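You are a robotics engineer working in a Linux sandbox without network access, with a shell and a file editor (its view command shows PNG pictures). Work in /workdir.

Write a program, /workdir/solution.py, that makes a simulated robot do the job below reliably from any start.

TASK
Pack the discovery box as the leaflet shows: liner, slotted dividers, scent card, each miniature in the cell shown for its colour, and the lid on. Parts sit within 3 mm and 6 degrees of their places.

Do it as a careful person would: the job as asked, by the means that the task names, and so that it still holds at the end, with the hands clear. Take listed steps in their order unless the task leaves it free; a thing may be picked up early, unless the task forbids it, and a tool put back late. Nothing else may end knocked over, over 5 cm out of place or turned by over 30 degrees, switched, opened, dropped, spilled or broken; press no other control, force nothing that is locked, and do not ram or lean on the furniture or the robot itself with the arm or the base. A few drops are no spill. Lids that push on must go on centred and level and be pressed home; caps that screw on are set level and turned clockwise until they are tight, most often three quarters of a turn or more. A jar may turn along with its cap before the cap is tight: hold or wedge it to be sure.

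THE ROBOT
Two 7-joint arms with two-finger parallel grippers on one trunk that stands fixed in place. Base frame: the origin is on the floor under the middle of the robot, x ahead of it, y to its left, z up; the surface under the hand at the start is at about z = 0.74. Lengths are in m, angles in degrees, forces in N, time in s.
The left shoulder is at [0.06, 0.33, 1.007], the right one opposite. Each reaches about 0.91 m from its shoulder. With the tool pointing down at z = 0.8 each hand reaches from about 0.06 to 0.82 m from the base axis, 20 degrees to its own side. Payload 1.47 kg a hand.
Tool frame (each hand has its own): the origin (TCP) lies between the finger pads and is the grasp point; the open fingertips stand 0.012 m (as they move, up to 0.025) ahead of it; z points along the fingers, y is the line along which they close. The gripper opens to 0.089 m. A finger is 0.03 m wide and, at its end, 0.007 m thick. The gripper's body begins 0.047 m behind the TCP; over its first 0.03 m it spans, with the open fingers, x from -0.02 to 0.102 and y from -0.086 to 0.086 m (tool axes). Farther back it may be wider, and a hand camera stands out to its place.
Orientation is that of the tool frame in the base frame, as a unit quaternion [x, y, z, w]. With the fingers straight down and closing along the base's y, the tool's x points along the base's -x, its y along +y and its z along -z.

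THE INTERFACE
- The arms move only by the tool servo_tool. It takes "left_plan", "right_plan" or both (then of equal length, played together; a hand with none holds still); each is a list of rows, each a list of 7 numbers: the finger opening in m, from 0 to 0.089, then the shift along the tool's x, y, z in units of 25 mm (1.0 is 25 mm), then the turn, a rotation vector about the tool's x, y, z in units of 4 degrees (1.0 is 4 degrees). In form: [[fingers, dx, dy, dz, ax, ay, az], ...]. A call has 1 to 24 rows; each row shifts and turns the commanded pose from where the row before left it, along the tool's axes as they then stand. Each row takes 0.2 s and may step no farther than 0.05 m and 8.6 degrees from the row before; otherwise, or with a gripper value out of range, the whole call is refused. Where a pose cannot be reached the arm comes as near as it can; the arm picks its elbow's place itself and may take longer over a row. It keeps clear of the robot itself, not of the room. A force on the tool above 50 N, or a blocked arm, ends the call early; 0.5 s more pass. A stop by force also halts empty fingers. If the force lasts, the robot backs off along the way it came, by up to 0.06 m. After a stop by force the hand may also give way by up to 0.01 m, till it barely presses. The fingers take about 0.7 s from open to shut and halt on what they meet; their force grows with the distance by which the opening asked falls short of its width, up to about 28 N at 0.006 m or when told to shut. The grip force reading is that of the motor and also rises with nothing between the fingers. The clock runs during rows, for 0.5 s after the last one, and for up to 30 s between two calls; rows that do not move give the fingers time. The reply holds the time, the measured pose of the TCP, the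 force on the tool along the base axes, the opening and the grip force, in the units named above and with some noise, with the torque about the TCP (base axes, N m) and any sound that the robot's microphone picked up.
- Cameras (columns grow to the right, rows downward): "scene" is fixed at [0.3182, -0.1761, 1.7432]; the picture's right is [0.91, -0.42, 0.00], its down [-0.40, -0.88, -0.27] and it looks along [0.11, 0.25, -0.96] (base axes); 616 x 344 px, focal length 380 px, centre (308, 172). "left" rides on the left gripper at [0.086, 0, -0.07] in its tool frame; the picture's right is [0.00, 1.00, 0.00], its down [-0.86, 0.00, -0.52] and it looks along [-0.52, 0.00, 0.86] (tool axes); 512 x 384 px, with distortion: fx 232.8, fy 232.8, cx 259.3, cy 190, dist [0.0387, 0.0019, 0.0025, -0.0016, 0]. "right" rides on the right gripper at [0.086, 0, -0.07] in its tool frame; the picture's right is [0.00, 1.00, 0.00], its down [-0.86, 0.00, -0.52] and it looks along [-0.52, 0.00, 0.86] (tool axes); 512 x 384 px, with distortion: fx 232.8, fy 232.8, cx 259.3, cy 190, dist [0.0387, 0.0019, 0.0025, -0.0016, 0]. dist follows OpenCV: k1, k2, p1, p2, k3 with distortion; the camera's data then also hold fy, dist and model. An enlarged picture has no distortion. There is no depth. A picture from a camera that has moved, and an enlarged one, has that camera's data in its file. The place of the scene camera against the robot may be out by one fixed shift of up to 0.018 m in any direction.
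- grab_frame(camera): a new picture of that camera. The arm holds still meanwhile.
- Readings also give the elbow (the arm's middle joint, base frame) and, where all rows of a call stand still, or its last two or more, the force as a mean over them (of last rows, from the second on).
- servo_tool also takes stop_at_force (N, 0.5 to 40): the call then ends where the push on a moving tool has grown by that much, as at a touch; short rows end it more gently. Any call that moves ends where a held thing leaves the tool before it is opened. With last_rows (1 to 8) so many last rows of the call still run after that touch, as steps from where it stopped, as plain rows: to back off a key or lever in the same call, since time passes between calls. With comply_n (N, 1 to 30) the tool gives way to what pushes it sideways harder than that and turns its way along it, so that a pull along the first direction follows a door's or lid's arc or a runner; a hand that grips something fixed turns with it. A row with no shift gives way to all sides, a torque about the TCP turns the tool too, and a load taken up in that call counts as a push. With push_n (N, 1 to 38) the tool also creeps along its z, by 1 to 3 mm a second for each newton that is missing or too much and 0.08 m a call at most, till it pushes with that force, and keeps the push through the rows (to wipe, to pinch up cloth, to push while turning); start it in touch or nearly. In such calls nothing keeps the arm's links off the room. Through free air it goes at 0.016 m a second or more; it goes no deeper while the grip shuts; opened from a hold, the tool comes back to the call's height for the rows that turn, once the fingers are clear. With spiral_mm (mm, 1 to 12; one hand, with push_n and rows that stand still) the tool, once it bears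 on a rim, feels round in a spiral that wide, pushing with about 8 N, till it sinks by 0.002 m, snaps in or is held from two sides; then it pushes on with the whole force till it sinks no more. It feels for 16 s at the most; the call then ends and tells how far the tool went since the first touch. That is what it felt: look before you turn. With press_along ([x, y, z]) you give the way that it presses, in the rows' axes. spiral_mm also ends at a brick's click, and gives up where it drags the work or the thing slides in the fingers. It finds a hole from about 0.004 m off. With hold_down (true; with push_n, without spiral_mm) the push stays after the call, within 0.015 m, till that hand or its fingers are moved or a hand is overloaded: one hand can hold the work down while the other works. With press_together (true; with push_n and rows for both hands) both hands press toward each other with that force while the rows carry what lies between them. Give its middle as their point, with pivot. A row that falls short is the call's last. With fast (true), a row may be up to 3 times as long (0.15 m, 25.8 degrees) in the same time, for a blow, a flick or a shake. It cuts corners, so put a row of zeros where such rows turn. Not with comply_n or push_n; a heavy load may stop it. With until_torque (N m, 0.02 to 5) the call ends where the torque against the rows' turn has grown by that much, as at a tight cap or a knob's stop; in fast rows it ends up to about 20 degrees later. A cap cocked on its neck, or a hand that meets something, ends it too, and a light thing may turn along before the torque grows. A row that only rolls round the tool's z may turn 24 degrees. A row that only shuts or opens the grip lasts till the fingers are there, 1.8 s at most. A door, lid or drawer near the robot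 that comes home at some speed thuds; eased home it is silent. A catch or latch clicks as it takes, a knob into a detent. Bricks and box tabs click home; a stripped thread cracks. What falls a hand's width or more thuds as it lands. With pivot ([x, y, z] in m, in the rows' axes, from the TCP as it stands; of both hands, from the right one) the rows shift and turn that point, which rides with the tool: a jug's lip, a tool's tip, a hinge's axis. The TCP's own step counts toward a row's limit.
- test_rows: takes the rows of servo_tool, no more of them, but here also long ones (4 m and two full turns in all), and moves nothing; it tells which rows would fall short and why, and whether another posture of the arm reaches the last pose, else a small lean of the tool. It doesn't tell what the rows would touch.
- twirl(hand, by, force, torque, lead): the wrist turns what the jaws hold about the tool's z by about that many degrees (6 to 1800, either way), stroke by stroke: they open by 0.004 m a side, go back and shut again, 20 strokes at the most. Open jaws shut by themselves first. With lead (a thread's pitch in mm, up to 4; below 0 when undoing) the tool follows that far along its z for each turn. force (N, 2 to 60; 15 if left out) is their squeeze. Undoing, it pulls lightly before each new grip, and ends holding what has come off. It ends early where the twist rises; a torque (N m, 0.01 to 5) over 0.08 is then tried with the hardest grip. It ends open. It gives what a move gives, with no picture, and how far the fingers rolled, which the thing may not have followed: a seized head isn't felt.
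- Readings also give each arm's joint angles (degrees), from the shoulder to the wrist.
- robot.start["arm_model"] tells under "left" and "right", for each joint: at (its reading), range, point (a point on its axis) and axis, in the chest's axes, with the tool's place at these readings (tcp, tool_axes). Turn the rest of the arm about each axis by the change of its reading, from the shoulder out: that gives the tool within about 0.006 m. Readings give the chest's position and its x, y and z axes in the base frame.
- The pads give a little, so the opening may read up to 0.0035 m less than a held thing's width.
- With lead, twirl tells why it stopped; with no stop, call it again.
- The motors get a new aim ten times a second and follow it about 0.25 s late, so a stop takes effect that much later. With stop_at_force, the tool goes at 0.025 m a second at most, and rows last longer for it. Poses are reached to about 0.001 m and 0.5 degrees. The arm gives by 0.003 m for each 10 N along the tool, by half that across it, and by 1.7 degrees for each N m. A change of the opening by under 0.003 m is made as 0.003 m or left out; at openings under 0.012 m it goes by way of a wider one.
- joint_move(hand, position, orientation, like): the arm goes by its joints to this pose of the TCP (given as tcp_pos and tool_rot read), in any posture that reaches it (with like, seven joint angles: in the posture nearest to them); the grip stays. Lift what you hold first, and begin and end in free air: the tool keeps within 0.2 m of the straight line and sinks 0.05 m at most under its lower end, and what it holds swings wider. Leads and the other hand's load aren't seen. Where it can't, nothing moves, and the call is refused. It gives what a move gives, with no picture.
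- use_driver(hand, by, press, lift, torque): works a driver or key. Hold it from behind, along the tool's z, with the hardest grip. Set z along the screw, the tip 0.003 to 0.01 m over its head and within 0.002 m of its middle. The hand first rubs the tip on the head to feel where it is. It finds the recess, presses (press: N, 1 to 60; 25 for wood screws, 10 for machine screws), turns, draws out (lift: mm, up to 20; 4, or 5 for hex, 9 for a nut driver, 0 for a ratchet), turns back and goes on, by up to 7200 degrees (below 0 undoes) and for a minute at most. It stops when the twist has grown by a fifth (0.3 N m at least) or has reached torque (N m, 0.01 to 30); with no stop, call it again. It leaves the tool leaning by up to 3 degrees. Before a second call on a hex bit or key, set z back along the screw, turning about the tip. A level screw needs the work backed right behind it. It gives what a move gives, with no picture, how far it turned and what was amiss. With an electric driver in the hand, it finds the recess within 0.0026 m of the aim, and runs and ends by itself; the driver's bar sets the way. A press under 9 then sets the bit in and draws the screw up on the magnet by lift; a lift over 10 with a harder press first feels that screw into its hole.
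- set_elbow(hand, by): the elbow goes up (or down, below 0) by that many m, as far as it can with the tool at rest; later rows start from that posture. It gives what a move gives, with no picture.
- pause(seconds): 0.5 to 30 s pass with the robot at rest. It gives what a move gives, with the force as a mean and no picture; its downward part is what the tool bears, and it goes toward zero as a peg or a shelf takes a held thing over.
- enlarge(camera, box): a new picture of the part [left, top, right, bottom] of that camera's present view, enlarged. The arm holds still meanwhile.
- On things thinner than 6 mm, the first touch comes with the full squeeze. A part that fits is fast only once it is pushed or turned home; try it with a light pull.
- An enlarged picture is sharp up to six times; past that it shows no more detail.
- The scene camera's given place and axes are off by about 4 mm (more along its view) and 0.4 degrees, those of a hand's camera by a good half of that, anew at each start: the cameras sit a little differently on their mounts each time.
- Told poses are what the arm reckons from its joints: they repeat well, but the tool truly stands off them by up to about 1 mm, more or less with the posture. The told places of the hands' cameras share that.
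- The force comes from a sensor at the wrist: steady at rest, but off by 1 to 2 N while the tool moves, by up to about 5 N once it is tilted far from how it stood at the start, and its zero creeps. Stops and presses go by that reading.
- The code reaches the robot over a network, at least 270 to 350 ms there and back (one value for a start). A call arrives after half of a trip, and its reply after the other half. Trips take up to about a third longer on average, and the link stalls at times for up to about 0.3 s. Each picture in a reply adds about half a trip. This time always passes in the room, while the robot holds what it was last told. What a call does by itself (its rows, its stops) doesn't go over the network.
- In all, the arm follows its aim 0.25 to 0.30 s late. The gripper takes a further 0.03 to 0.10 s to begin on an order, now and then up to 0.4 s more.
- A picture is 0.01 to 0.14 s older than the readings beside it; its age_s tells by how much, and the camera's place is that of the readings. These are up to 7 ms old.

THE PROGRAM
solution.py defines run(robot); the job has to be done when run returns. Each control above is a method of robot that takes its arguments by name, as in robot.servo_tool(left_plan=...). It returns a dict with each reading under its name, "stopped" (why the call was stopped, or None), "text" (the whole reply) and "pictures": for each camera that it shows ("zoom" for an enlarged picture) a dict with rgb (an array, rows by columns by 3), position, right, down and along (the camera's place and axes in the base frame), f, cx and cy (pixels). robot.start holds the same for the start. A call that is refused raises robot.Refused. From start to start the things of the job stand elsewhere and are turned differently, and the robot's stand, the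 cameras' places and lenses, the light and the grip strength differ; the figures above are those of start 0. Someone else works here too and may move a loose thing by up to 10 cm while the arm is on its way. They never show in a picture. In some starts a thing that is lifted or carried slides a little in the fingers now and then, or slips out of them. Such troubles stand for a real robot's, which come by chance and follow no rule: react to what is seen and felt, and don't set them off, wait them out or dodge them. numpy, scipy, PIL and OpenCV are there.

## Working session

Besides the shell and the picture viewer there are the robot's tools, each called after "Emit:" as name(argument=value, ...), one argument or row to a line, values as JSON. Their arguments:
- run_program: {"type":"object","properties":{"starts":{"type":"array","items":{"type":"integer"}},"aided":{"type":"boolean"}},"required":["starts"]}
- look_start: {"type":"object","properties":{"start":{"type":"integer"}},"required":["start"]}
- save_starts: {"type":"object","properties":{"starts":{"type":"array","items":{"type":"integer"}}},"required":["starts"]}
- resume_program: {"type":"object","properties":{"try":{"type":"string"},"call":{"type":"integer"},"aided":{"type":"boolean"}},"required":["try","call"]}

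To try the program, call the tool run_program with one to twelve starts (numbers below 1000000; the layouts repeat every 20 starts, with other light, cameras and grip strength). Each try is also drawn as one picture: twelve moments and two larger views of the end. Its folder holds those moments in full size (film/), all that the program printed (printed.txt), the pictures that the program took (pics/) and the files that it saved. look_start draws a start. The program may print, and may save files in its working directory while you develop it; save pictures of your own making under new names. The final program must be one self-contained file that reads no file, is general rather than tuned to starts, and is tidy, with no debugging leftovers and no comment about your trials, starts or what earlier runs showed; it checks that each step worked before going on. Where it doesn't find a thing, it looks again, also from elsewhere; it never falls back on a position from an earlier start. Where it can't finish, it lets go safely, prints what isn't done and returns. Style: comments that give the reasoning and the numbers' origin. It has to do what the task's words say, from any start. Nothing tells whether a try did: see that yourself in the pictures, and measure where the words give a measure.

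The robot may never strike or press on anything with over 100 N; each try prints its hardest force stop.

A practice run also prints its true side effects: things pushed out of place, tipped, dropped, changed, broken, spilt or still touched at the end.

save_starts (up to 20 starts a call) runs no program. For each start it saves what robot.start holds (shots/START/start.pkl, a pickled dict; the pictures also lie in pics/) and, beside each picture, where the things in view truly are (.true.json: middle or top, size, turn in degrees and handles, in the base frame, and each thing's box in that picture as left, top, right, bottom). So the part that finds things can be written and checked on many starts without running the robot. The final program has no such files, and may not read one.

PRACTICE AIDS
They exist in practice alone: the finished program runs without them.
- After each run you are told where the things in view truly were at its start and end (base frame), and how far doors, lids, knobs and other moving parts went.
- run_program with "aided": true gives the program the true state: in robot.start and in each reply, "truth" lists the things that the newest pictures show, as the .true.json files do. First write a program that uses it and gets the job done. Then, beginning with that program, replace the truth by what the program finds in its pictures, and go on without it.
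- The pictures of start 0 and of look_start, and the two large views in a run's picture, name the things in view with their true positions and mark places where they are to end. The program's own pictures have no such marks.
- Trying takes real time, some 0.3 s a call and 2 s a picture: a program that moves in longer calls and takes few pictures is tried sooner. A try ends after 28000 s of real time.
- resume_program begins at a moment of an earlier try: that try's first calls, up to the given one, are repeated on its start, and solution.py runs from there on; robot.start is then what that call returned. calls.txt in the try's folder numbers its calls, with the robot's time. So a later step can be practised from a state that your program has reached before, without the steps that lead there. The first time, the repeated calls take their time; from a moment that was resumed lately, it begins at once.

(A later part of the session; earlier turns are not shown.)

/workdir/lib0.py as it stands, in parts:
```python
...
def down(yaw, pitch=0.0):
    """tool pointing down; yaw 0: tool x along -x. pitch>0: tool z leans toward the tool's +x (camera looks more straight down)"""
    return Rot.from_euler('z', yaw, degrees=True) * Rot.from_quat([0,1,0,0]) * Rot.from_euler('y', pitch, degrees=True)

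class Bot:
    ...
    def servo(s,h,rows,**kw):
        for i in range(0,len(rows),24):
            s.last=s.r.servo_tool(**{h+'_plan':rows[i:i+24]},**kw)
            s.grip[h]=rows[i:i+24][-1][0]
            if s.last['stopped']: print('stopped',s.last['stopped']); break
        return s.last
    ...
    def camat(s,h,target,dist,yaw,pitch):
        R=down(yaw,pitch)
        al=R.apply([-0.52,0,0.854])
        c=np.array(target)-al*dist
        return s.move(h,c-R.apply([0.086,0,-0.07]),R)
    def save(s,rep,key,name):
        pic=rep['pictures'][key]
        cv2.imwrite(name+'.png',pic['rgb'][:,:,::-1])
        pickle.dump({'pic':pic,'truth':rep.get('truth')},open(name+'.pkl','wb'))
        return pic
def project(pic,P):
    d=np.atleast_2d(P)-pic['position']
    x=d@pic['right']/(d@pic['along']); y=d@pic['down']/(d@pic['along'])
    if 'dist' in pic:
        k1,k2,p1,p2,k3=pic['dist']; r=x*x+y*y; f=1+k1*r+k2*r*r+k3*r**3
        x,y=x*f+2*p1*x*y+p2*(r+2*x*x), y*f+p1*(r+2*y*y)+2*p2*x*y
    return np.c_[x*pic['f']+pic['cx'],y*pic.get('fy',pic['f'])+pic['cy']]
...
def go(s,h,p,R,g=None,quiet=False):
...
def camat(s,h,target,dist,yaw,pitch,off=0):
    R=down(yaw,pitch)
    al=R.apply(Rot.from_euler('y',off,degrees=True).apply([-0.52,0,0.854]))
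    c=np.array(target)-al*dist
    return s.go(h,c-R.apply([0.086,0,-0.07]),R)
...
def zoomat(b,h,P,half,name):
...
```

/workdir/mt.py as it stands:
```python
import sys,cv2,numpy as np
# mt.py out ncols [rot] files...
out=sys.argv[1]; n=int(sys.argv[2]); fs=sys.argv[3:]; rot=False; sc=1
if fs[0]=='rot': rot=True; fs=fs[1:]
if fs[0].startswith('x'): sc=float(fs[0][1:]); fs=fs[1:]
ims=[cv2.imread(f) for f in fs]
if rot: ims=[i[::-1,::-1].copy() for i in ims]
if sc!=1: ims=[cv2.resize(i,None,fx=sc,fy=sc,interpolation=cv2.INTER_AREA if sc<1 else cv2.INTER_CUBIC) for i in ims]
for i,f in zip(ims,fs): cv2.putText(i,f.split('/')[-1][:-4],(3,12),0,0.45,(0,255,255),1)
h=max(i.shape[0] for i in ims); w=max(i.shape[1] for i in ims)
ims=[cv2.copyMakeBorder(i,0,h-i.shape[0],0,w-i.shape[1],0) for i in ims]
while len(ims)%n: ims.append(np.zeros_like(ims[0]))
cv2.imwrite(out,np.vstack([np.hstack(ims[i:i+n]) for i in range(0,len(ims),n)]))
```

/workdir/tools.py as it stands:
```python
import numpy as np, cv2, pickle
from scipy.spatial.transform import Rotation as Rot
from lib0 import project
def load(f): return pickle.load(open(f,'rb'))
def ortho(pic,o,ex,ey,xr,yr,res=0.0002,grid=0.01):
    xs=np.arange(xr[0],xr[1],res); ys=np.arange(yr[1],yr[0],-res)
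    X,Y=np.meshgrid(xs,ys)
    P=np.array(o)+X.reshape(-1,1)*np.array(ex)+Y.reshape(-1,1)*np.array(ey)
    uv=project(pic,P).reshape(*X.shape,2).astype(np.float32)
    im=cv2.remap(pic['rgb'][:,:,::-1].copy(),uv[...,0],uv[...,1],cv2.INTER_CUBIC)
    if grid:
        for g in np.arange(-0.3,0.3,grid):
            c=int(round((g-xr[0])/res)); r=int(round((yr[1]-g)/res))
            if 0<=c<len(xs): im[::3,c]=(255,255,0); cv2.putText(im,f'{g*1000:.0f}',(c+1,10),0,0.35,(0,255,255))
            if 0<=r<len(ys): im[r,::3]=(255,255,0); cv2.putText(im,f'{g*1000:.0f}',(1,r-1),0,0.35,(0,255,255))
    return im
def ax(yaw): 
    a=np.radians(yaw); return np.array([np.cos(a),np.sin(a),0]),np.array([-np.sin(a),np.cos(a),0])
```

View /workdir/v/a.png

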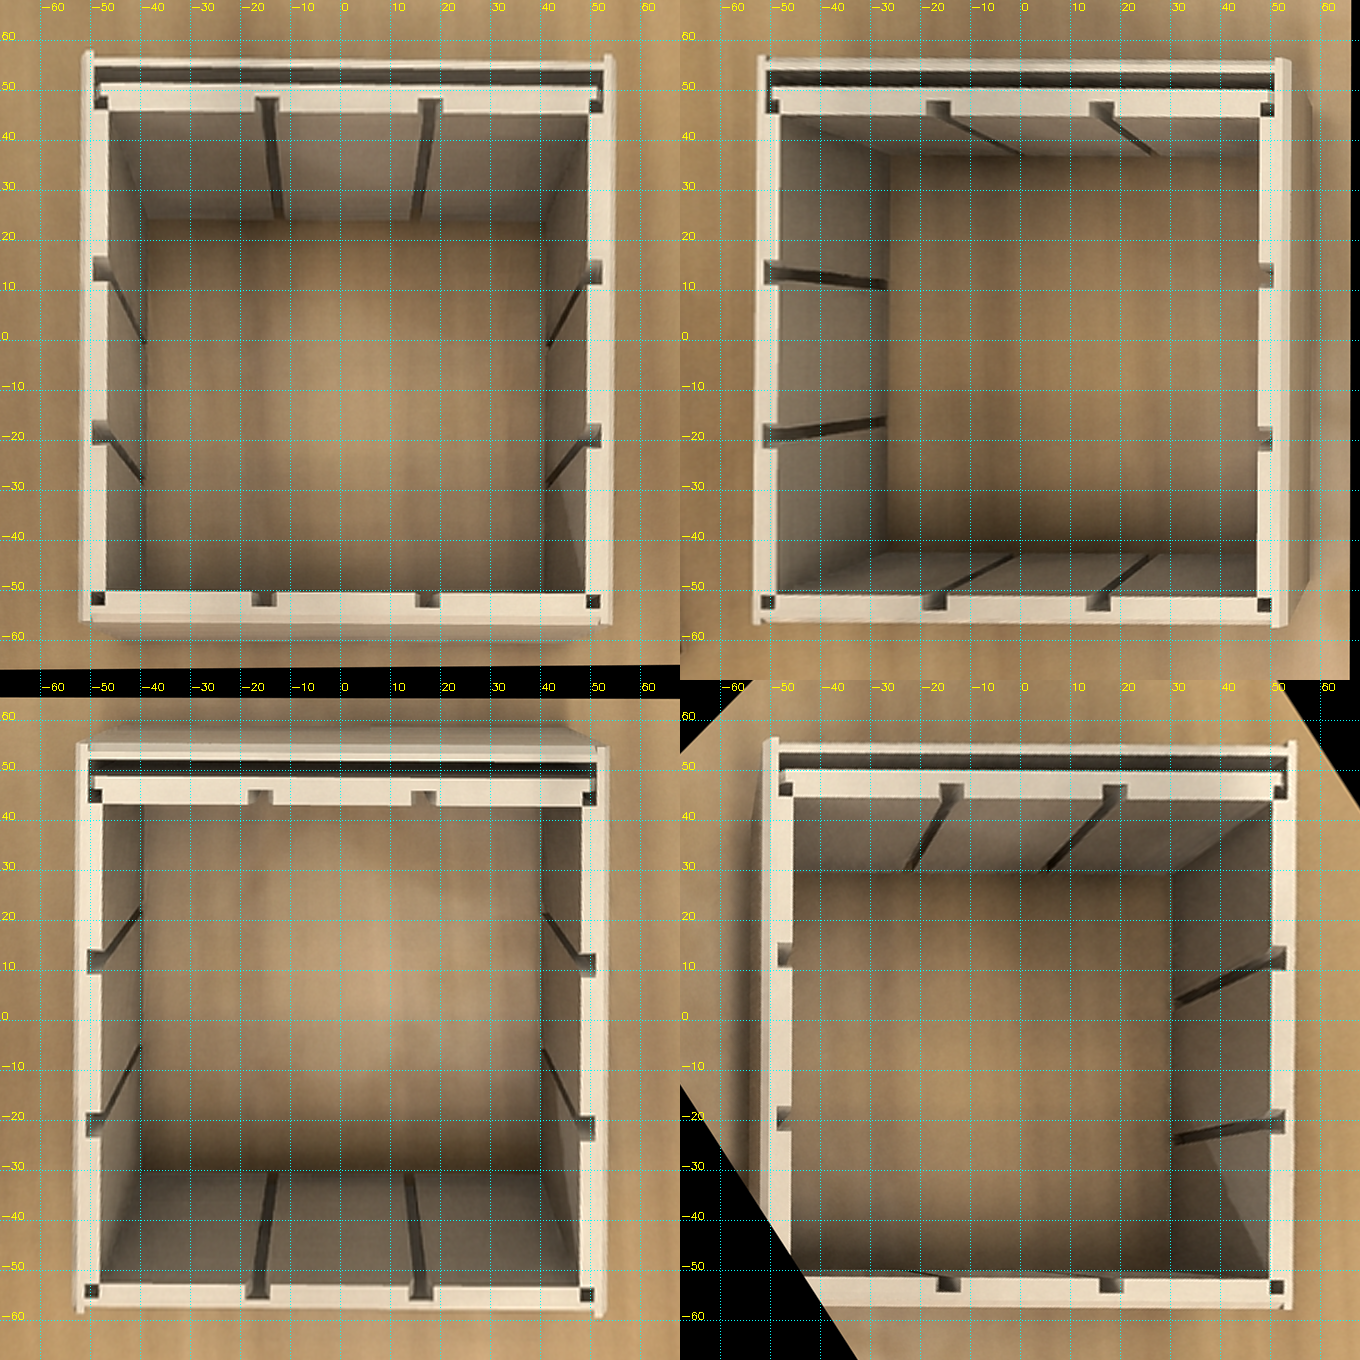

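View /workdir/v/b.png

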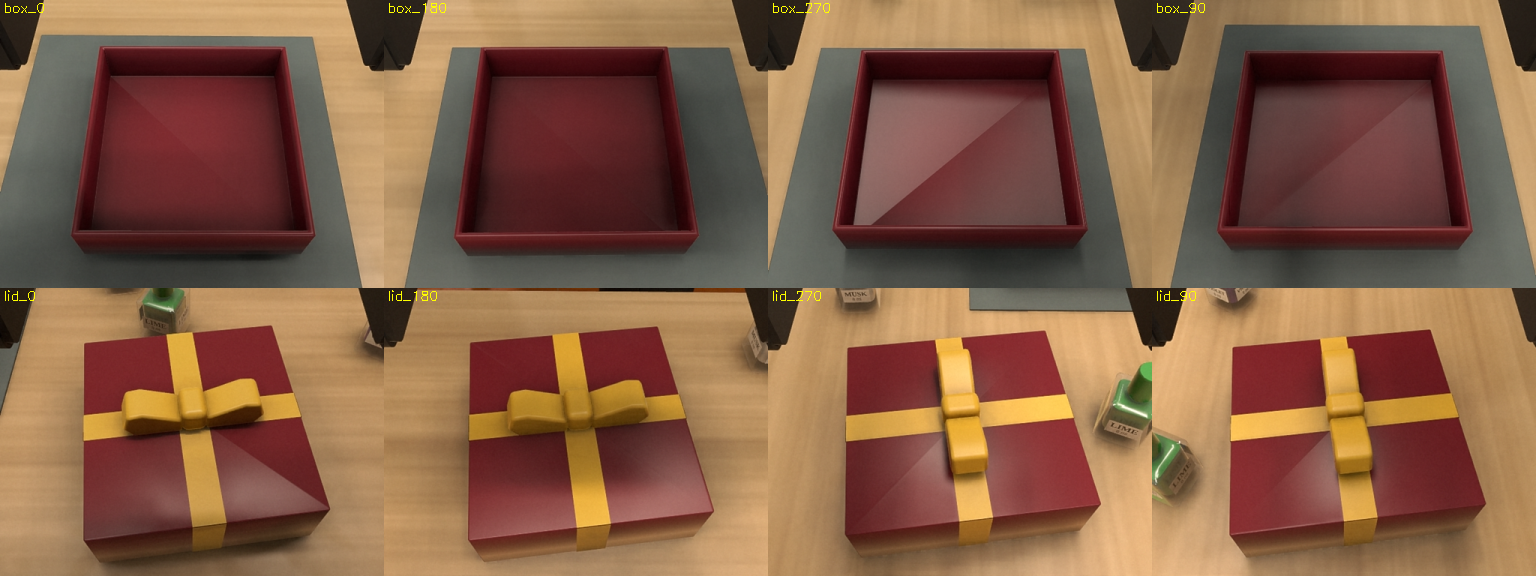

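```bash
cd /workdir; cat > meas.py <<'E'
"""dev tool: multi-view edge fit with free shape parameters and camera mount error"""
from tools import *
def chan(rgb,kind):
    f=rgb.astype(np.float32)
    if kind=='blue': return f[...,2:3]
    if kind=='red': return (255*(f[...,0]-f[...,1])/(f.sum(2)+30))[...,None]
    if kind=='grey': return f.mean(2)[...,None]
    return f
def corrected(pic,e):
    A=np.array([pic['right'],pic['down'],pic['along']]).T
    U,_,V=np.linalg.svd(A); A=U@V
    q=dict(pic); q['position']=pic['position']+A@e[:3]/1000
    A=A@Rot.from_rotvec(np.radians(e[3:])).as_matrix()
    q['right'],q['down'],q['along']=A.T
    return q
def pts(model,P,pic,T):
    R=Rot.from_euler('z',T[3],degrees=True); o=np.array(T[:3])
    c=R.inv().apply(pic['position']*1000-o)
    return R,o,c
def run(pics,model,P0,free,T0,e0=np.zeros(6),fix_e=False,ranges=(14,8,5,3,3),draw=None,zsig=0.3,n=10):
    # model(P,cam)-> list of (a,b,kind,side)  side: 3D direction toward the higher value, or None
    names=list(free); x=np.r_[T0,e0,[P0[k] for k in names]].astype(float)
    sig=np.r_[20,20,zsig,10,[1e-4]*6 if fix_e else [3,3,3,.4,.4,.4],[2.0]*len(names)]; x0=x.copy()
    ch=[{} for _ in pics]
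    cams=[pts(model,P0,corrected(p,e0),T0)[2] for p in pics]
    def proj(x,i,full=False):
        P=dict(P0); P.update(zip(names,x[10:])); pic=corrected(pics[i],x[4:10])
        R=Rot.from_euler('z',x[3],degrees=True); E=model(P,cams[i])
        t=(np.arange(n)+.5)/n
        X=np.concatenate([np.array(a,float)+np.outer(t,np.array(b,float)-a) for a,b,_,_ in E])
        f=lambda X: project(pic,(R.apply(X)+x[:3])/1000)
        if not full: return f(X)
        D=np.repeat([np.array(b,float)-a for a,b,_,_ in E],n,0); S=np.repeat([s if s is not None else (0,0,0) for _,_,_,s in E],n,0)
        u=f(X); tg=f(X+D*1e-3)-u; tg/=np.linalg.norm(tg,axis=1)[:,None]; nr=np.c_[-tg[:,1],tg[:,0]]
        sg=np.sign(((f(X+S*.01)-u)*nr).sum(1)); return u,tg,nr,sg,np.repeat([k for _,_,k,_ in E],n)
    for rg in ranges:
        obs=[]
        for i,pic in enumerate(pics):
            u,tg,nr,sg,kind=proj(x,i,True); s=np.arange(-rg-1,rg+1.01,.5); off=np.zeros(len(u)); ok=np.zeros(len(u),bool)
            for k in set(kind):
                if k not in ch[i]: ch[i][k]=cv2.GaussianBlur(chan(pic['rgb'],k),(0,0),.6)
                m=np.where(kind==k)[0]; pr=0
                for a in (-2,-1,0,1,2):
                    g=(u[m,None]+a*tg[m,None]+s[None,:,None]*nr[m,None]).astype(np.float32)
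                    pr=pr+cv2.remap(ch[i][k],g[...,0],g[...,1],cv2.INTER_CUBIC).reshape(len(m),len(s),-1)/5
                d=pr[:,2:]-pr[:,:-2]; d=np.where(sg[m,None]!=0,sg[m,None]*d[...,0],np.linalg.norm(d,axis=2))
                j=np.argmax(d[:,1:-1],1)+1; r=np.arange(len(m)); a,b,c=d[r,j-1],d[r,j],d[r,j+1]
                off[m]=s[1:-1][j]+.25*(a-c)/np.minimum(a-2*b+c,-1e-6); ok[m]=(b>2)&(b>=a)&(b>=c)
            ok&=(u[:,0]>5)&(u[:,0]<507)&(u[:,1]>5)&(u[:,1]<379)
            obs.append((u+off[:,None]*nr,nr,ok))
        res=lambda x: np.concatenate([((proj(x,i)-o)*nr).sum(1)[ok] for i,(o,nr,ok) in enumerate(obs)])
        for it in range(3):
            r=res(x); J=np.array([(res(x+np.eye(len(x))[k]*1e-3)-r)/1e-3 for k in range(len(x))]).T
            w=1/(1+(r/(rg/4))**2)**2
            H=J.T@(J*w[:,None])/9+np.diag(sig**-2.); x-=np.linalg.solve(H,J.T@(w*r)/9+(x-x0)/sig**2)
    r=res(x); print('n',len(r),'med|r|',np.median(abs(r)).round(2),'inl',np.mean(abs(r)<1).round(2),'T',x[:4].round(2),'e',x[4:10].round(2)); print({k:round(float(v),2) for k,v in zip(names,x[10:])})
    if draw:
        ims=[]
        for i,pic in enumerate(pics):
            im=cv2.resize(pic['rgb'][:,:,::-1].copy(),None,fx=1.5,fy=1.5,interpolation=cv2.INTER_CUBIC)
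            u=proj(x,i); o,nr,ok=obs[i]
            for a,b,k in zip(u,((u-o)*nr).sum(1),ok): cv2.circle(im,tuple(((a*1.5+.25)*16).astype(int).tolist()),16,(0,255,0) if k and abs(b)<1 else (255,0,255),-1,cv2.LINE_AA,4)
            ims.append(im[::-1,::-1])
        ims=ims[:4]
        while len(ims)%2: ims.append(ims[0]*0)
        cv2.imwrite(draw,np.vstack([np.hstack(ims[i:i+2]) for i in range(0,len(ims),2)]))
    return x
E
cat > m1.py <<'E'
from meas import *
P0=dict(i=48,iy=48,g=51,gy=51,p=16.3,m=2.4,s0=53.3,s1=56.8,h=40,gw=1.5,hb=0,ox=54.5,oy0=54.5,oy1=60.5,hc=38)
def liner(P,c):
    E=[];h=P['h']
    for k in range(4):
        R=Rot.from_euler('z',90*k,degrees=True).as_matrix(); i=P['i'] if k%2 else P['iy']; g=P['g'] if k%2 else P['gy']
        add=lambda a,b,s,kind='blue':E.append((R@a,R@b,kind,None if s is None else R@s))
        for a,b in ((-45,-20),(-12,12),(20,45)): add([a,i,h],[b,i,h],[0,1,0])
        cc=R.T@c
        for sx in (-1,1):
            add([sx*P['p']-.8,g,h],[sx*P['p']+.8,g,h],[0,1,0])
            if cc[1]<0:
                for sy in (-1,1):
                    add([sx*P['p']+sy*P['m'],i+1,h],[sx*P['p']+sy*P['m'],g-1,h],[sy,0,0])
                    if abs(cc[0])<40: add([sx*P['p']+sy*P['gw'],i,4],[sx*P['p']+sy*P['gw'],i,h-6],[sy,0,0])
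        if cc[1]<0: add([-30,i,P['hb']],[30,i,P['hb']],None,'rgb')
        o=P['ox'] if k%2 else P['oy1'] if k==0 else P['oy0']
        if cc[1]>80: add([-40,o,0],[40,o,0],None,'rgb')
    E.append(([-45,P['s0'],h],[45,P['s0'],h],'blue',[0,-1,0])); E.append(([-45,P['s1'],h],[45,P['s1'],h],'blue',[0,1,0]))
    return E
pics=[load(f'runs/005_start6/liner_{y}.pkl')['pic'] for y in (87,177,267,30,320)]
x=run(pics,liner,P0,[],[636,355,740,-3],ranges=(10,6,4))
x=run(pics,liner,P0,['i','iy','g','gy','p','m','s0','s1','gw','ox','oy0','oy1'],x[:4],x[4:10],ranges=(4,3,2.5,2.5),draw='v/a.png')
np.save('e_left.npy',x[4:10])
pics+=[load(f'runs/005_start6/lz_{y}{a}.pkl')['pic'] for y in (87,177) for a in 'abc']
x=run(pics,liner,P0,['i','iy','g','gy','p','m','s0','s1','gw','ox','oy0','oy1'],x[:4],x[4:10],ranges=(4,3,2.5,2.5))
E
python3 m1.py; python3 - <<'E'
import json
S=set()
for s in range(20):
    for cam in ['scene','left','right']:
        for t in json.load(open(f'/workdir/shots/{s}/pics/000_{cam}.true.json'))['things']:
            S.add((t['name'].split()[-1],tuple(t['size']),tuple(t['foot_top_z']),t['tilt']))
for s in sorted(S): print(s)
E
```

```text
n 1735 med|r| 0.18 inl 0.98 T [636.57 354.31 739.99  -3.31] e [ 0.99 -0.62 -0.75  0.12 -0.09 -0.09]
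{}
n 1770 med|r| 0.12 inl 0.99 T [636.56 354.28 739.98  -3.3 ] e [ 0.9  -0.67 -1.71  0.07 -0.06 -0.09]
{'i': 48.23, 'iy': 48.22, 'g': 51.2, 'gy': 51.2, 'p': 16.43, 'm': 2.5, 's0': 53.84, 's1': 57.16, 'gw': 1.34, 'ox': 54.33, 'oy0': 54.5, 'oy1': 59.95}
n 2150 med|r| 0.15 inl 0.98 T [636.55 354.27 739.97  -3.27] e [ 1.02 -0.64 -2.19  0.06 -0.09 -0.12]
{'i': 48.36, 'iy': 48.34, 'g': 51.35, 'gy': 51.31, 'p': 16.46, 'm': 2.53, 's0': 53.99, 's1': 57.32, 'gw': 1.37, 'ox': 54.31, 'oy0': 54.5, 'oy1': 60.1}
('box', (0.117, 0.123, 0.03), (0.74, 0.77), 0)
('box', (0.117, 0.123, 0.03), (0.74, 0.773), 1)
('box', (0.117, 0.123, 0.03), (0.74, 0.774), 1)
('box', (0.117, 0.123, 0.03), (0.74, 0.774), 2)
('box', (0.117, 0.123, 0.03), (0.742, 0.772), 0)
('card', (0.085, 0.001, 0.058), (0.744, 0.802), 0)
('divider', (0.102, 0.002, 0.036), (0.752, 0.788), 0)
('lid', (0.117, 0.123, 0.058), (0.74, 0.798), 0)
('liner', (0.109, 0.115, 0.04), (0.74, 0.78), 0)
('liner', (0.109, 0.115, 0.04), (0.74, 0.782), 1)
('miniature', (0.029, 0.029, 0.056), (0.74, 0.796), 0)
('miniature', (0.029, 0.029, 0.056), (0.74, 0.798), 4)
('miniature', (0.029, 0.029, 0.056), (0.74, 0.798), 5)
('miniature', (0.029, 0.029, 0.056), (0.74, 0.799), 5)
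('miniature', (0.029, 0.029, 0.056), (0.74, 0.799), 6)
('miniature', (0.029, 0.029, 0.056), (0.742, 0.798), 0)
```

View /workdir/v/a.png

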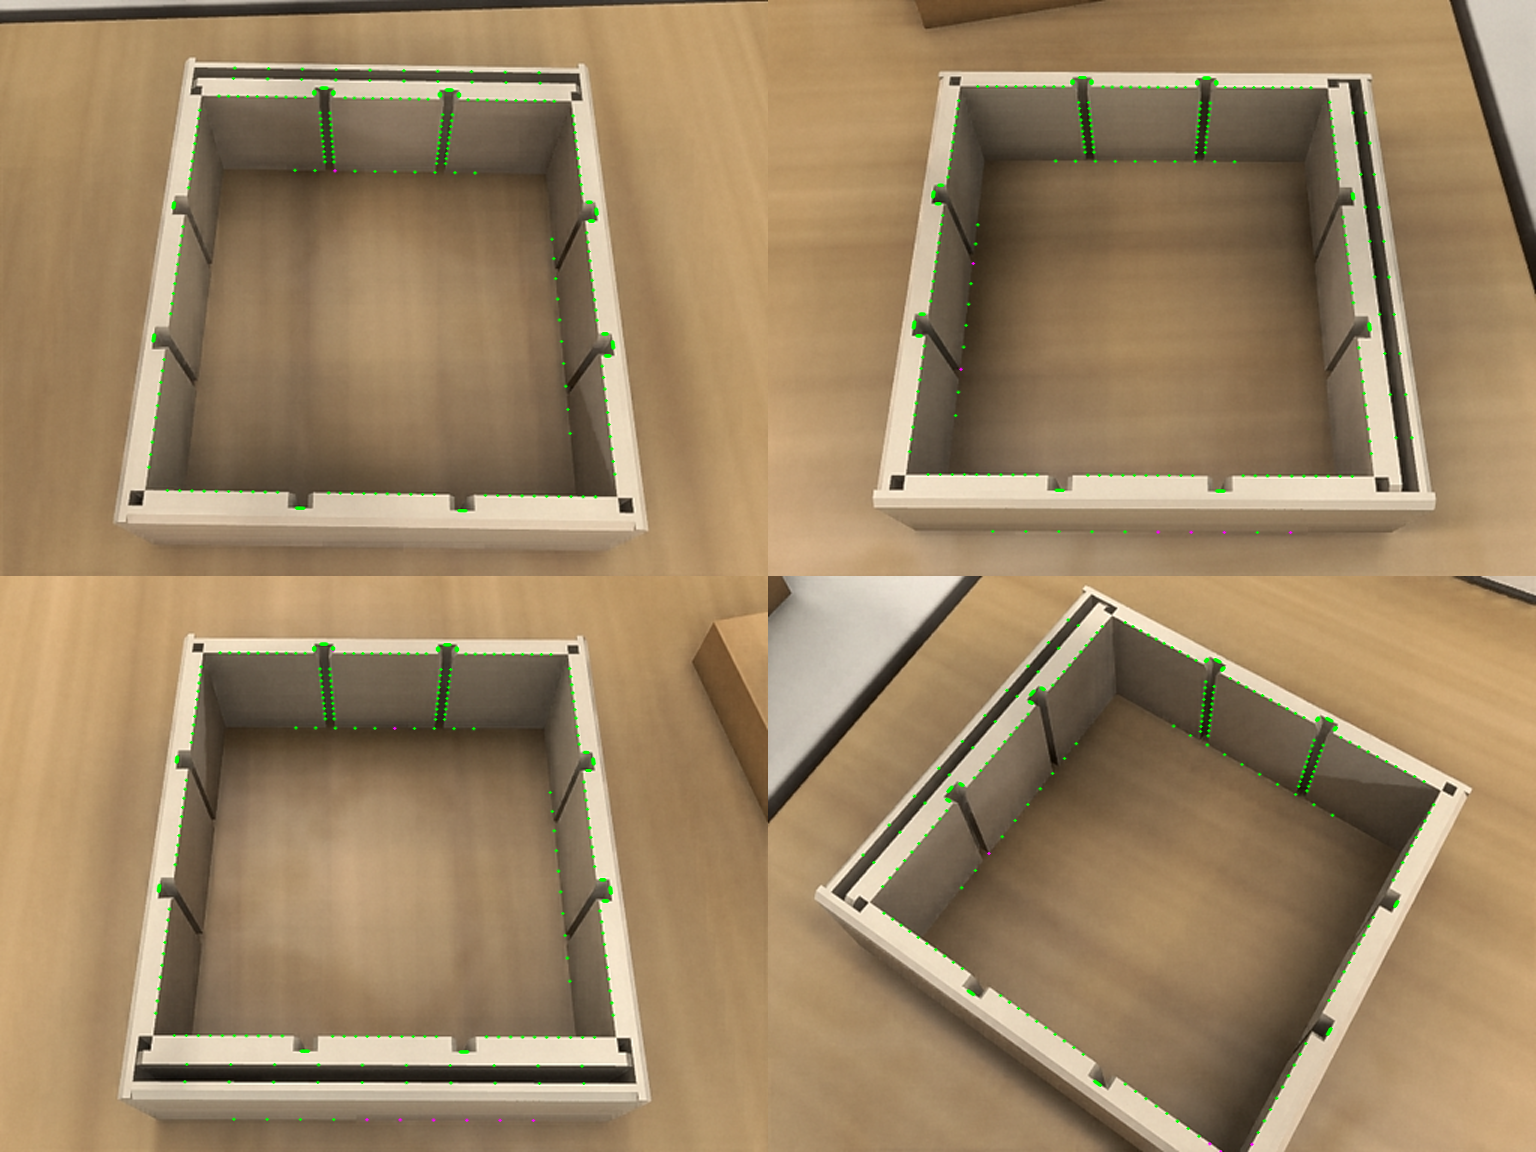

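```bash
cd /workdir; cat > m2.py <<'E'
from meas import *
exec(open('m1.py').read().split("pics=[")[0].split("from meas import *")[1])
L=lambda n:load(f'runs/005_start6/{n}.pkl')['pic']
P0.update(i=48.5,iy=48.5,g=51.5,gy=51.5,p=16.5,m=2.5,s0=54.1,s1=57.5,gw=1.4)
pics=[L(f'liner_{y}') for y in (87,177,267,30,320)]+[L(f'lz_{y}{a}') for y in (87,177) for a in 'abc']
x=run(pics,liner,P0,['g','gy','p','m','s0','s1','gw','ox','oy0','oy1','h'],[636.55,354.27,740,-3.27],np.array([1,-.64,-2.2,.06,-.09,-.12]),ranges=(4,3,2.5,2.5))
e=x[4:10]; np.save('e_left.npy',e)
def box(P,c):
    E=[];h=P['h']
    for k in range(4):
        R=Rot.from_euler('z',90*k,degrees=True).as_matrix(); o=P['ox'] if k%2 else P['oy']; i=P['ix'] if k%2 else P['iy']
        add=lambda a,b,s,kind='red':E.append((R@a,R@b,kind,None if s is None else R@s))
        cc=R.T@c
        if cc[1]<o:
            add([-50,o,h],[50,o,h],[0,-1,0]); add([-50,i,P['fl']],[50,i,P['fl']],None,'rgb')
            add([-50,i,h],[50,i,h],[0,1,0],'grey')
        else:
            add([-50,o,P['b']],[50,o,P['b']],[0,0,1]); add([-50,i,h],[50,i,h],[0,1,0],'grey')
    return E
x=run([L(f'box_{y}') for y in (0,90,180,270)],box,dict(ox=58.5,oy=61.5,ix=55.5,iy=58.5,h=30,fl=3,b=0),['ox','oy','ix','iy','h','fl','b'],[594,88,742,90],e,True,ranges=(5,4,3,2.5),draw='v/a.png',zsig=.01)
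def lid(P,c):
    E=[];h=P['h'];w=P['w']
    for k in range(4):
        R=Rot.from_euler('z',90*k,degrees=True).as_matrix(); o=P['ox'] if k%2 else P['oy']
        add=lambda a,b,s,kind='red':E.append((R@a,R@b,kind,None if s is None else R@s))
        cc=R.T@c
        for s in (-1,1):
            if cc[1]<o: add([s*12,o,h],[s*55,o,h],[0,-1,0])
            else: add([s*12,o,h],[s*55,o,h],None,'rgb'); add([s*12,o,0],[s*55,o,0],None,'rgb')
            add([s*w,48,h],[s*w,57,h],[s,0,0])
    return E
x=run([L(f'lid_{y}') for y in (0,90,180,270)],lid,dict(ox=58.5,oy=61.5,h=38,w=8),['ox','oy','h','w'],[497,-126,740,-83],ranges=(10,8,5,4,3,2.5),draw='v/b.png',zsig=.01)
np.save('e_right.npy',x[4:10])
E
python3 m2.py; python3 mt.py v/c.png 2 x0.6 v/a.png v/b.png
```

```text
n 2148 med|r| 0.16 inl 0.99 T [636.55 354.25 739.99  -3.26] e [ 1.07 -0.73 -2.81  0.02 -0.11 -0.13]
{'g': 51.51, 'gy': 51.48, 'p': 16.51, 'm': 2.54, 's0': 54.17, 's1': 57.5, 'gw': 1.37, 'ox': 54.47, 'oy0': 54.5, 'oy1': 60.27, 'h': 39.95}
n 429 med|r| 0.45 inl 0.61 T [594.4   87.15 742.    90.35] e [ 1.07 -0.73 -2.81  0.02 -0.11 -0.13]
{'ox': 58.04, 'oy': 61.33, 'ix': 56.03, 'iy': 58.67, 'h': 29.21, 'fl': 2.93, 'b': -0.54}
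n 718 med|r| 0.22 inl 0.99 T [ 496.9  -125.44  740.    -82.6 ] e [ 1.24 -2.11  0.88 -0.14 -0.07 -0.09]
{'ox': 58.7, 'oy': 61.68, 'h': 40.41, 'w': 8.24}
```

View /workdir/v/c.png

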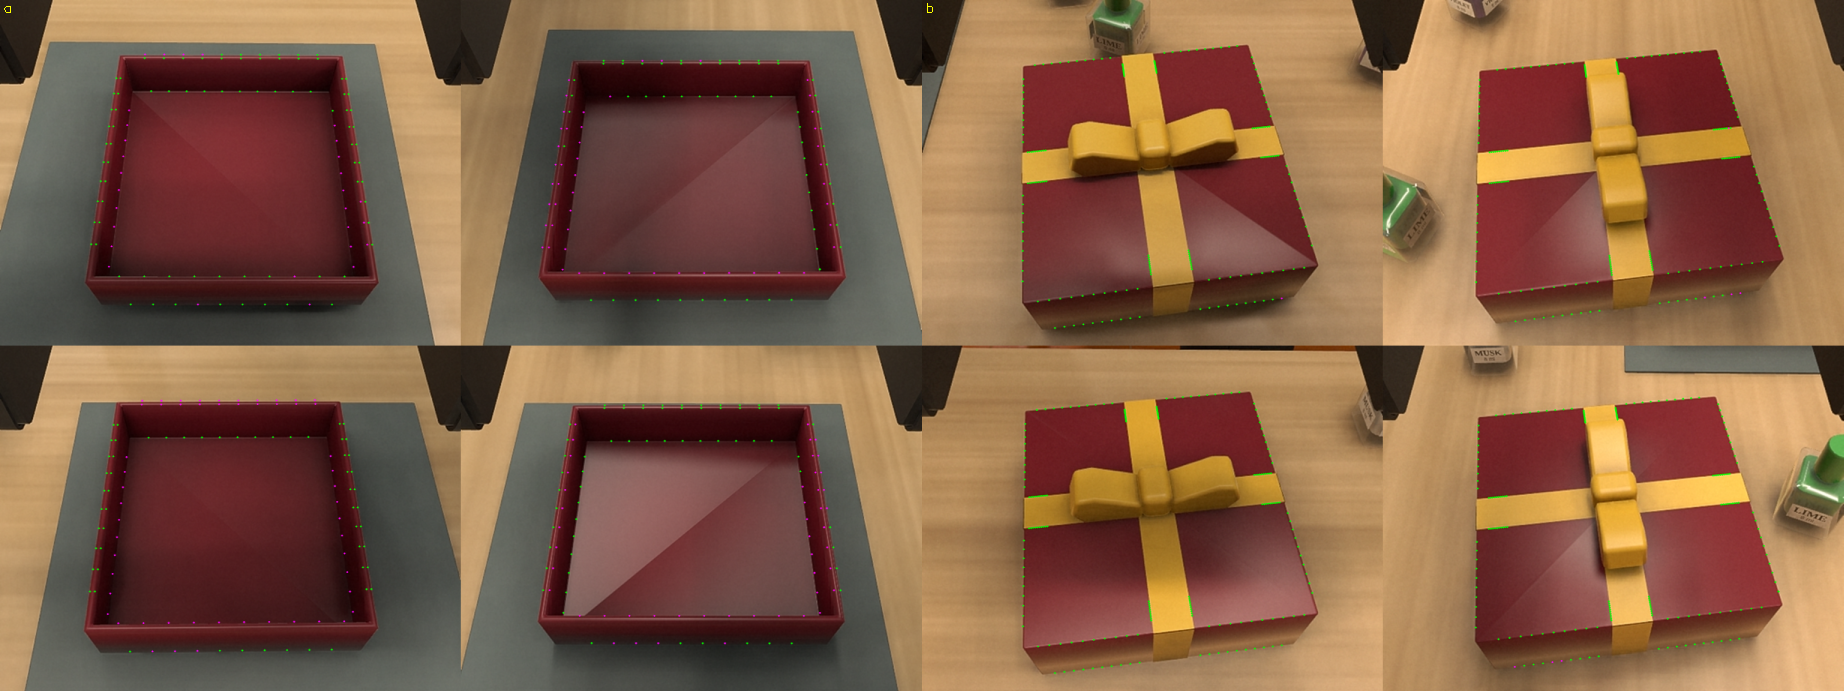

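```bash
cd /workdir; cat lib0.py > solution.py; cat >> solution.py <<'E'
def run(robot):
    b=Bot(robot)
    b.go('right',[0.5,-0.3,1.0],down(-30))
    b.go('left',[0.55,0.15,0.95],down(180))
    def show(tag,r): print(tag,np.round((np.array(r['left_tcp_pos'])-p0)*1000,1),r['left_tool_rot'],r['left_joint angles'],r['time'])
    p0=np.array([0.55,0.15,0.95])
    for ax in (0,1,2):
        c=0
        for d in [0.3]*8+[-0.3]*8:
            v=[0,0,0]; v[ax]=d/25; c+=d
            show(f'{ax} {c:.1f}',b.servo('left',[[0.0888,*v,0,0,0]]))
    for k in range(6):
        b.servo('left',[[0.0888,0,0,-0.3,0,0,0]]); show('updown',b.servo('left',[[0.0888,0,0,0.3,0,0,0]]))
    for k in range(12):
        show(f'z {k+1}',b.servo('left',[[0.0888,0,0,2/25,0,0,0]],stop_at_force=4))
    b.go('left',[0.55,0.15,0.9],down(90))
    # look at the left hand from the right
    b.camat('right',[0.55,0.15,0.9],0.35,90,-45)
    for g in (0.0888,0.05,0.02,0.008,0.0):
        b.servo('left',[[g,0,0,0,0,0,0]]); print(g,b.last['left_finger_gap'],b.last['left_grasp_force'],b.last['left_tcp_pos'])
        r=zoomat(b,'right',[0.55,0.15,0.93],0.13,f'fing_{g*1000:.0f}')
        if g in (0.02,0.0): b.save(robot.grab_frame(camera='left'),'left',f'own_{g*1000:.0f}')
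    print(b.last['left_tcp_pos'],b.last['left_tool_rot'])
    b.go('left',[0.55,0.15,0.9],down(180))
    r=zoomat(b,'right',[0.55,0.15,0.96],0.18,f'fing_side')
    print(b.last['left_tcp_pos'],b.last['left_tool_rot'])
    r=robot.test_rows(left_plan=[[0,0,0,0,0,0,0],[0,-12,0,0,0,0,0]]); print(r)
    r=robot.test_rows(left_plan=[[0,-1,0,0,0,0,0],[0,12,0,0,0,0,0]]); print(r)
E
```

```text
(no output)
```

Emit:
run_program(
  starts=[6],
)

```text
start 6: the program ran to its end; ended at 118 s after 93 calls; force stops 0; side effects: none; picture: runs/006_start6/film.png
truly, at the start (base frame, m): discovery box middle [0.594, 0.088, 0.757], turned 90.0 degrees; grooved liner middle [0.636, 0.358, 0.76], turned -3.0 degrees; black divider middle [0.394, 0.328, 0.77], turned -81.0 degrees; yellow divider middle [0.454, 0.338, 0.77], turned -81.0 degrees; black divider middle [0.424, 0.333, 0.77], turned -81.0 degrees; yellow divider middle [0.483, 0.342, 0.77], turned -81.0 degrees; scent card middle [0.513, 0.347, 0.773], turned -81.0 degrees; red miniature middle [0.677, -0.201, 0.768], turned -3.0 degrees; orange miniature middle [0.769, -0.263, 0.768], turned -139.0 degrees; yellow miniature middle [0.654, -0.07, 0.768], turned 9.0 degrees; green miniature middle [0.601, -0.106, 0.768], turned -23.0 degrees; teal miniature middle [0.885, -0.141, 0.768], turned -30.0 degrees; blue miniature middle [0.406, 0.095, 0.768], turned -27.0 degrees; purple miniature middle [0.585, -0.263, 0.768], turned 150.0 degrees; pink miniature middle [0.414, 0.188, 0.768], turned 159.0 degrees; white miniature middle [0.42, 0.01, 0.768], turned -176.0 degrees
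truly, at the end (base frame, m): discovery box middle [0.594, 0.088, 0.757], turned 90.0 degrees; grooved liner middle [0.636, 0.358, 0.76], turned -3.0 degrees; black divider middle [0.394, 0.328, 0.77], turned -81.0 degrees; yellow divider middle [0.454, 0.338, 0.77], turned -81.0 degrees; black divider middle [0.424, 0.333, 0.77], turned -81.0 degrees; yellow divider middle [0.483, 0.342, 0.77], turned -81.0 degrees; scent card middle [0.513, 0.347, 0.773], turned -81.0 degrees; red miniature middle [0.677, -0.201, 0.768], turned -3.0 degrees; orange miniature middle [0.769, -0.263, 0.768], turned -139.0 degrees; yellow miniature middle [0.654, -0.07, 0.768], turned 9.0 degrees; green miniature middle [0.601, -0.106, 0.768], turned -23.0 degrees; teal miniature middle [0.885, -0.141, 0.768], turned -30.0 degrees; blue miniature middle [0.406, 0.095, 0.768], turned -27.0 degrees; purple miniature middle [0.585, -0.263, 0.768], turned 150.0 degrees; pink miniature middle [0.414, 0.188, 0.768], turned 159.0 degrees; white miniature middle [0.42, 0.01, 0.768], turned -176.0 degrees
  -0.4] [1.0, -0.001, 0.0, 0.0] [30.6, 11.0, -11.2, 106.6, 2.4, 62.7, 18.4] 73.6
updown [ 0.  -0.1 -0.7] [1.0, -0.001, 0.0, 0.0] [30.5, 11.0, -11.2, 106.6, 2.4, 62.7, 18.4] 75.9
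z 1 [-0.4  0.2 -2.8] [1.0, -0.001, -0.001, 0.0] [30.5, 11.1, -11.1, 106.8, 2.4, 62.4, 18.4] 77.0
z 2 [-0.4  0.3 -5.1] [1.0, -0.001, -0.001, 0.0] [30.5, 11.2, -11.1, 107.1, 2.4, 62.1, 18.4] 78.1
z 3 [-0.3  0.1 -6.7] [1.0, -0.001, -0.001, 0.0] [30.5, 11.3, -11.1, 107.3, 2.4, 61.8, 18.3] 79.2
z 4 [-0.2  0.2 -8.8] [1.0, -0.001, -0.001, 0.0] [30.5, 11.4, -11.1, 107.4, 2.5, 61.5, 18.3] 80.4
z 5 [ -0.2   0.3 -10.8] [1.0, -0.001, -0.001, 0.0] [30.4, 11.5, -11.1, 107.6, 2.5, 61.2, 18.3] 81.5
z 6 [  0.    0.2 -12.9] [1.0, -0.001, -0.001, 0.0] [30.4, 11.6, -11.1, 107.8, 2.5, 60.9, 18.3] 82.7
z 7 [ -0.3   0.3 -14.8] [1.0, -0.001, -0.001, 0.0] [30.4, 11.7, -11.0, 108.0, 2.5, 60.6, 18.3] 83.8
z 8 [ -0.3   0.1 -16.9] [1.0, -0.001, -0.001, 0.0] [30.4, 11.8, -11.0, 108.2, 2.6, 60.3, 18.3] 85.0
z 9 [  0.    0.  -18.8] [1.0, -0.001, -0.001, 0.0] [30.4, 12.0, -11.0, 108.4, 2.6, 59.9, 18.2] 86.1
z 10 [ -0.2   0.  -20.8] [1.0, -0.001, -0.001, 0.0] [30.4, 12.1, -11.0, 108.6, 2.6, 59.6, 18.2] 87.3
z 11 [  0.    0.1 -23. ] [1.0, -0.001, -0.001, 0.0] [30.4, 12.2, -11.0, 108.8, 2.7, 59.3, 18.2] 88.4
z 12 [ -0.2   0.1 -25.1] [1.0, -0.001, -0.001, 0.0] [30.3, 12.3, -10.9, 109.0, 2.7, 59.1, 18.2] 89.5
left go [0.55 0.15 0.9 ] 90 err [-0.3  0.4 -0.4] [ 0.08 -0.08  0.32] j [24.9, 13.7, -5.0, 111.3, 1.3, 55.0, -70.5] t 92.9
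right go [ 0.55   -0.0797  0.994 ] 90 err [ 0.6  0.3 -1.1] [ 0.08  0.06 -0.15] j [17.2, 8.0, -5.2, 112.7, 53.2, 61.1, 74.2] t 101.9
0.0888 0.0888 0.1 [0.5497, 0.1503, 0.9004]
0.05 0.0501 0.1 [0.5497, 0.1503, 0.9004]
0.02 0.02 0.0 [0.5497, 0.1503, 0.9004]
0.008 0.0081 0.0 [0.5497, 0.1503, 0.9004]
0.0 0.0 22.4 [0.5497, 0.1503, 0.9004]
[0.5497, 0.1503, 0.9004] [0.709, -0.705, 0.0, -0.001]
left go [0.55 0.15 0.9 ] -180 err [-0.1  0.5  0.5] [-0.11  0.11  0.11] j [32.1, 14.1, -13.0, 111.0, 3.9, 55.4, 17.4] t 116.0
[0.5499, 0.1505, 0.9005] [1.0, 0.001, -0.001, 0.001]
{'stopped': None, 'text': 'every row is in reach', 'every row is in reach': '', 'pictures': {}}
{'stopped': None, 'text': 'left hand would fall short: row 2 (row 2: the arm is stretched; short by 0.078 m and 0.0 degrees; no clear posture reaches the last pose from here)', 'left hand would fall short': 'row 2 (row 2: the arm is stretched; short by 0.078 m and 0.0 degrees; no clear posture reaches the last pose from here)', 'pictures': {}}
```

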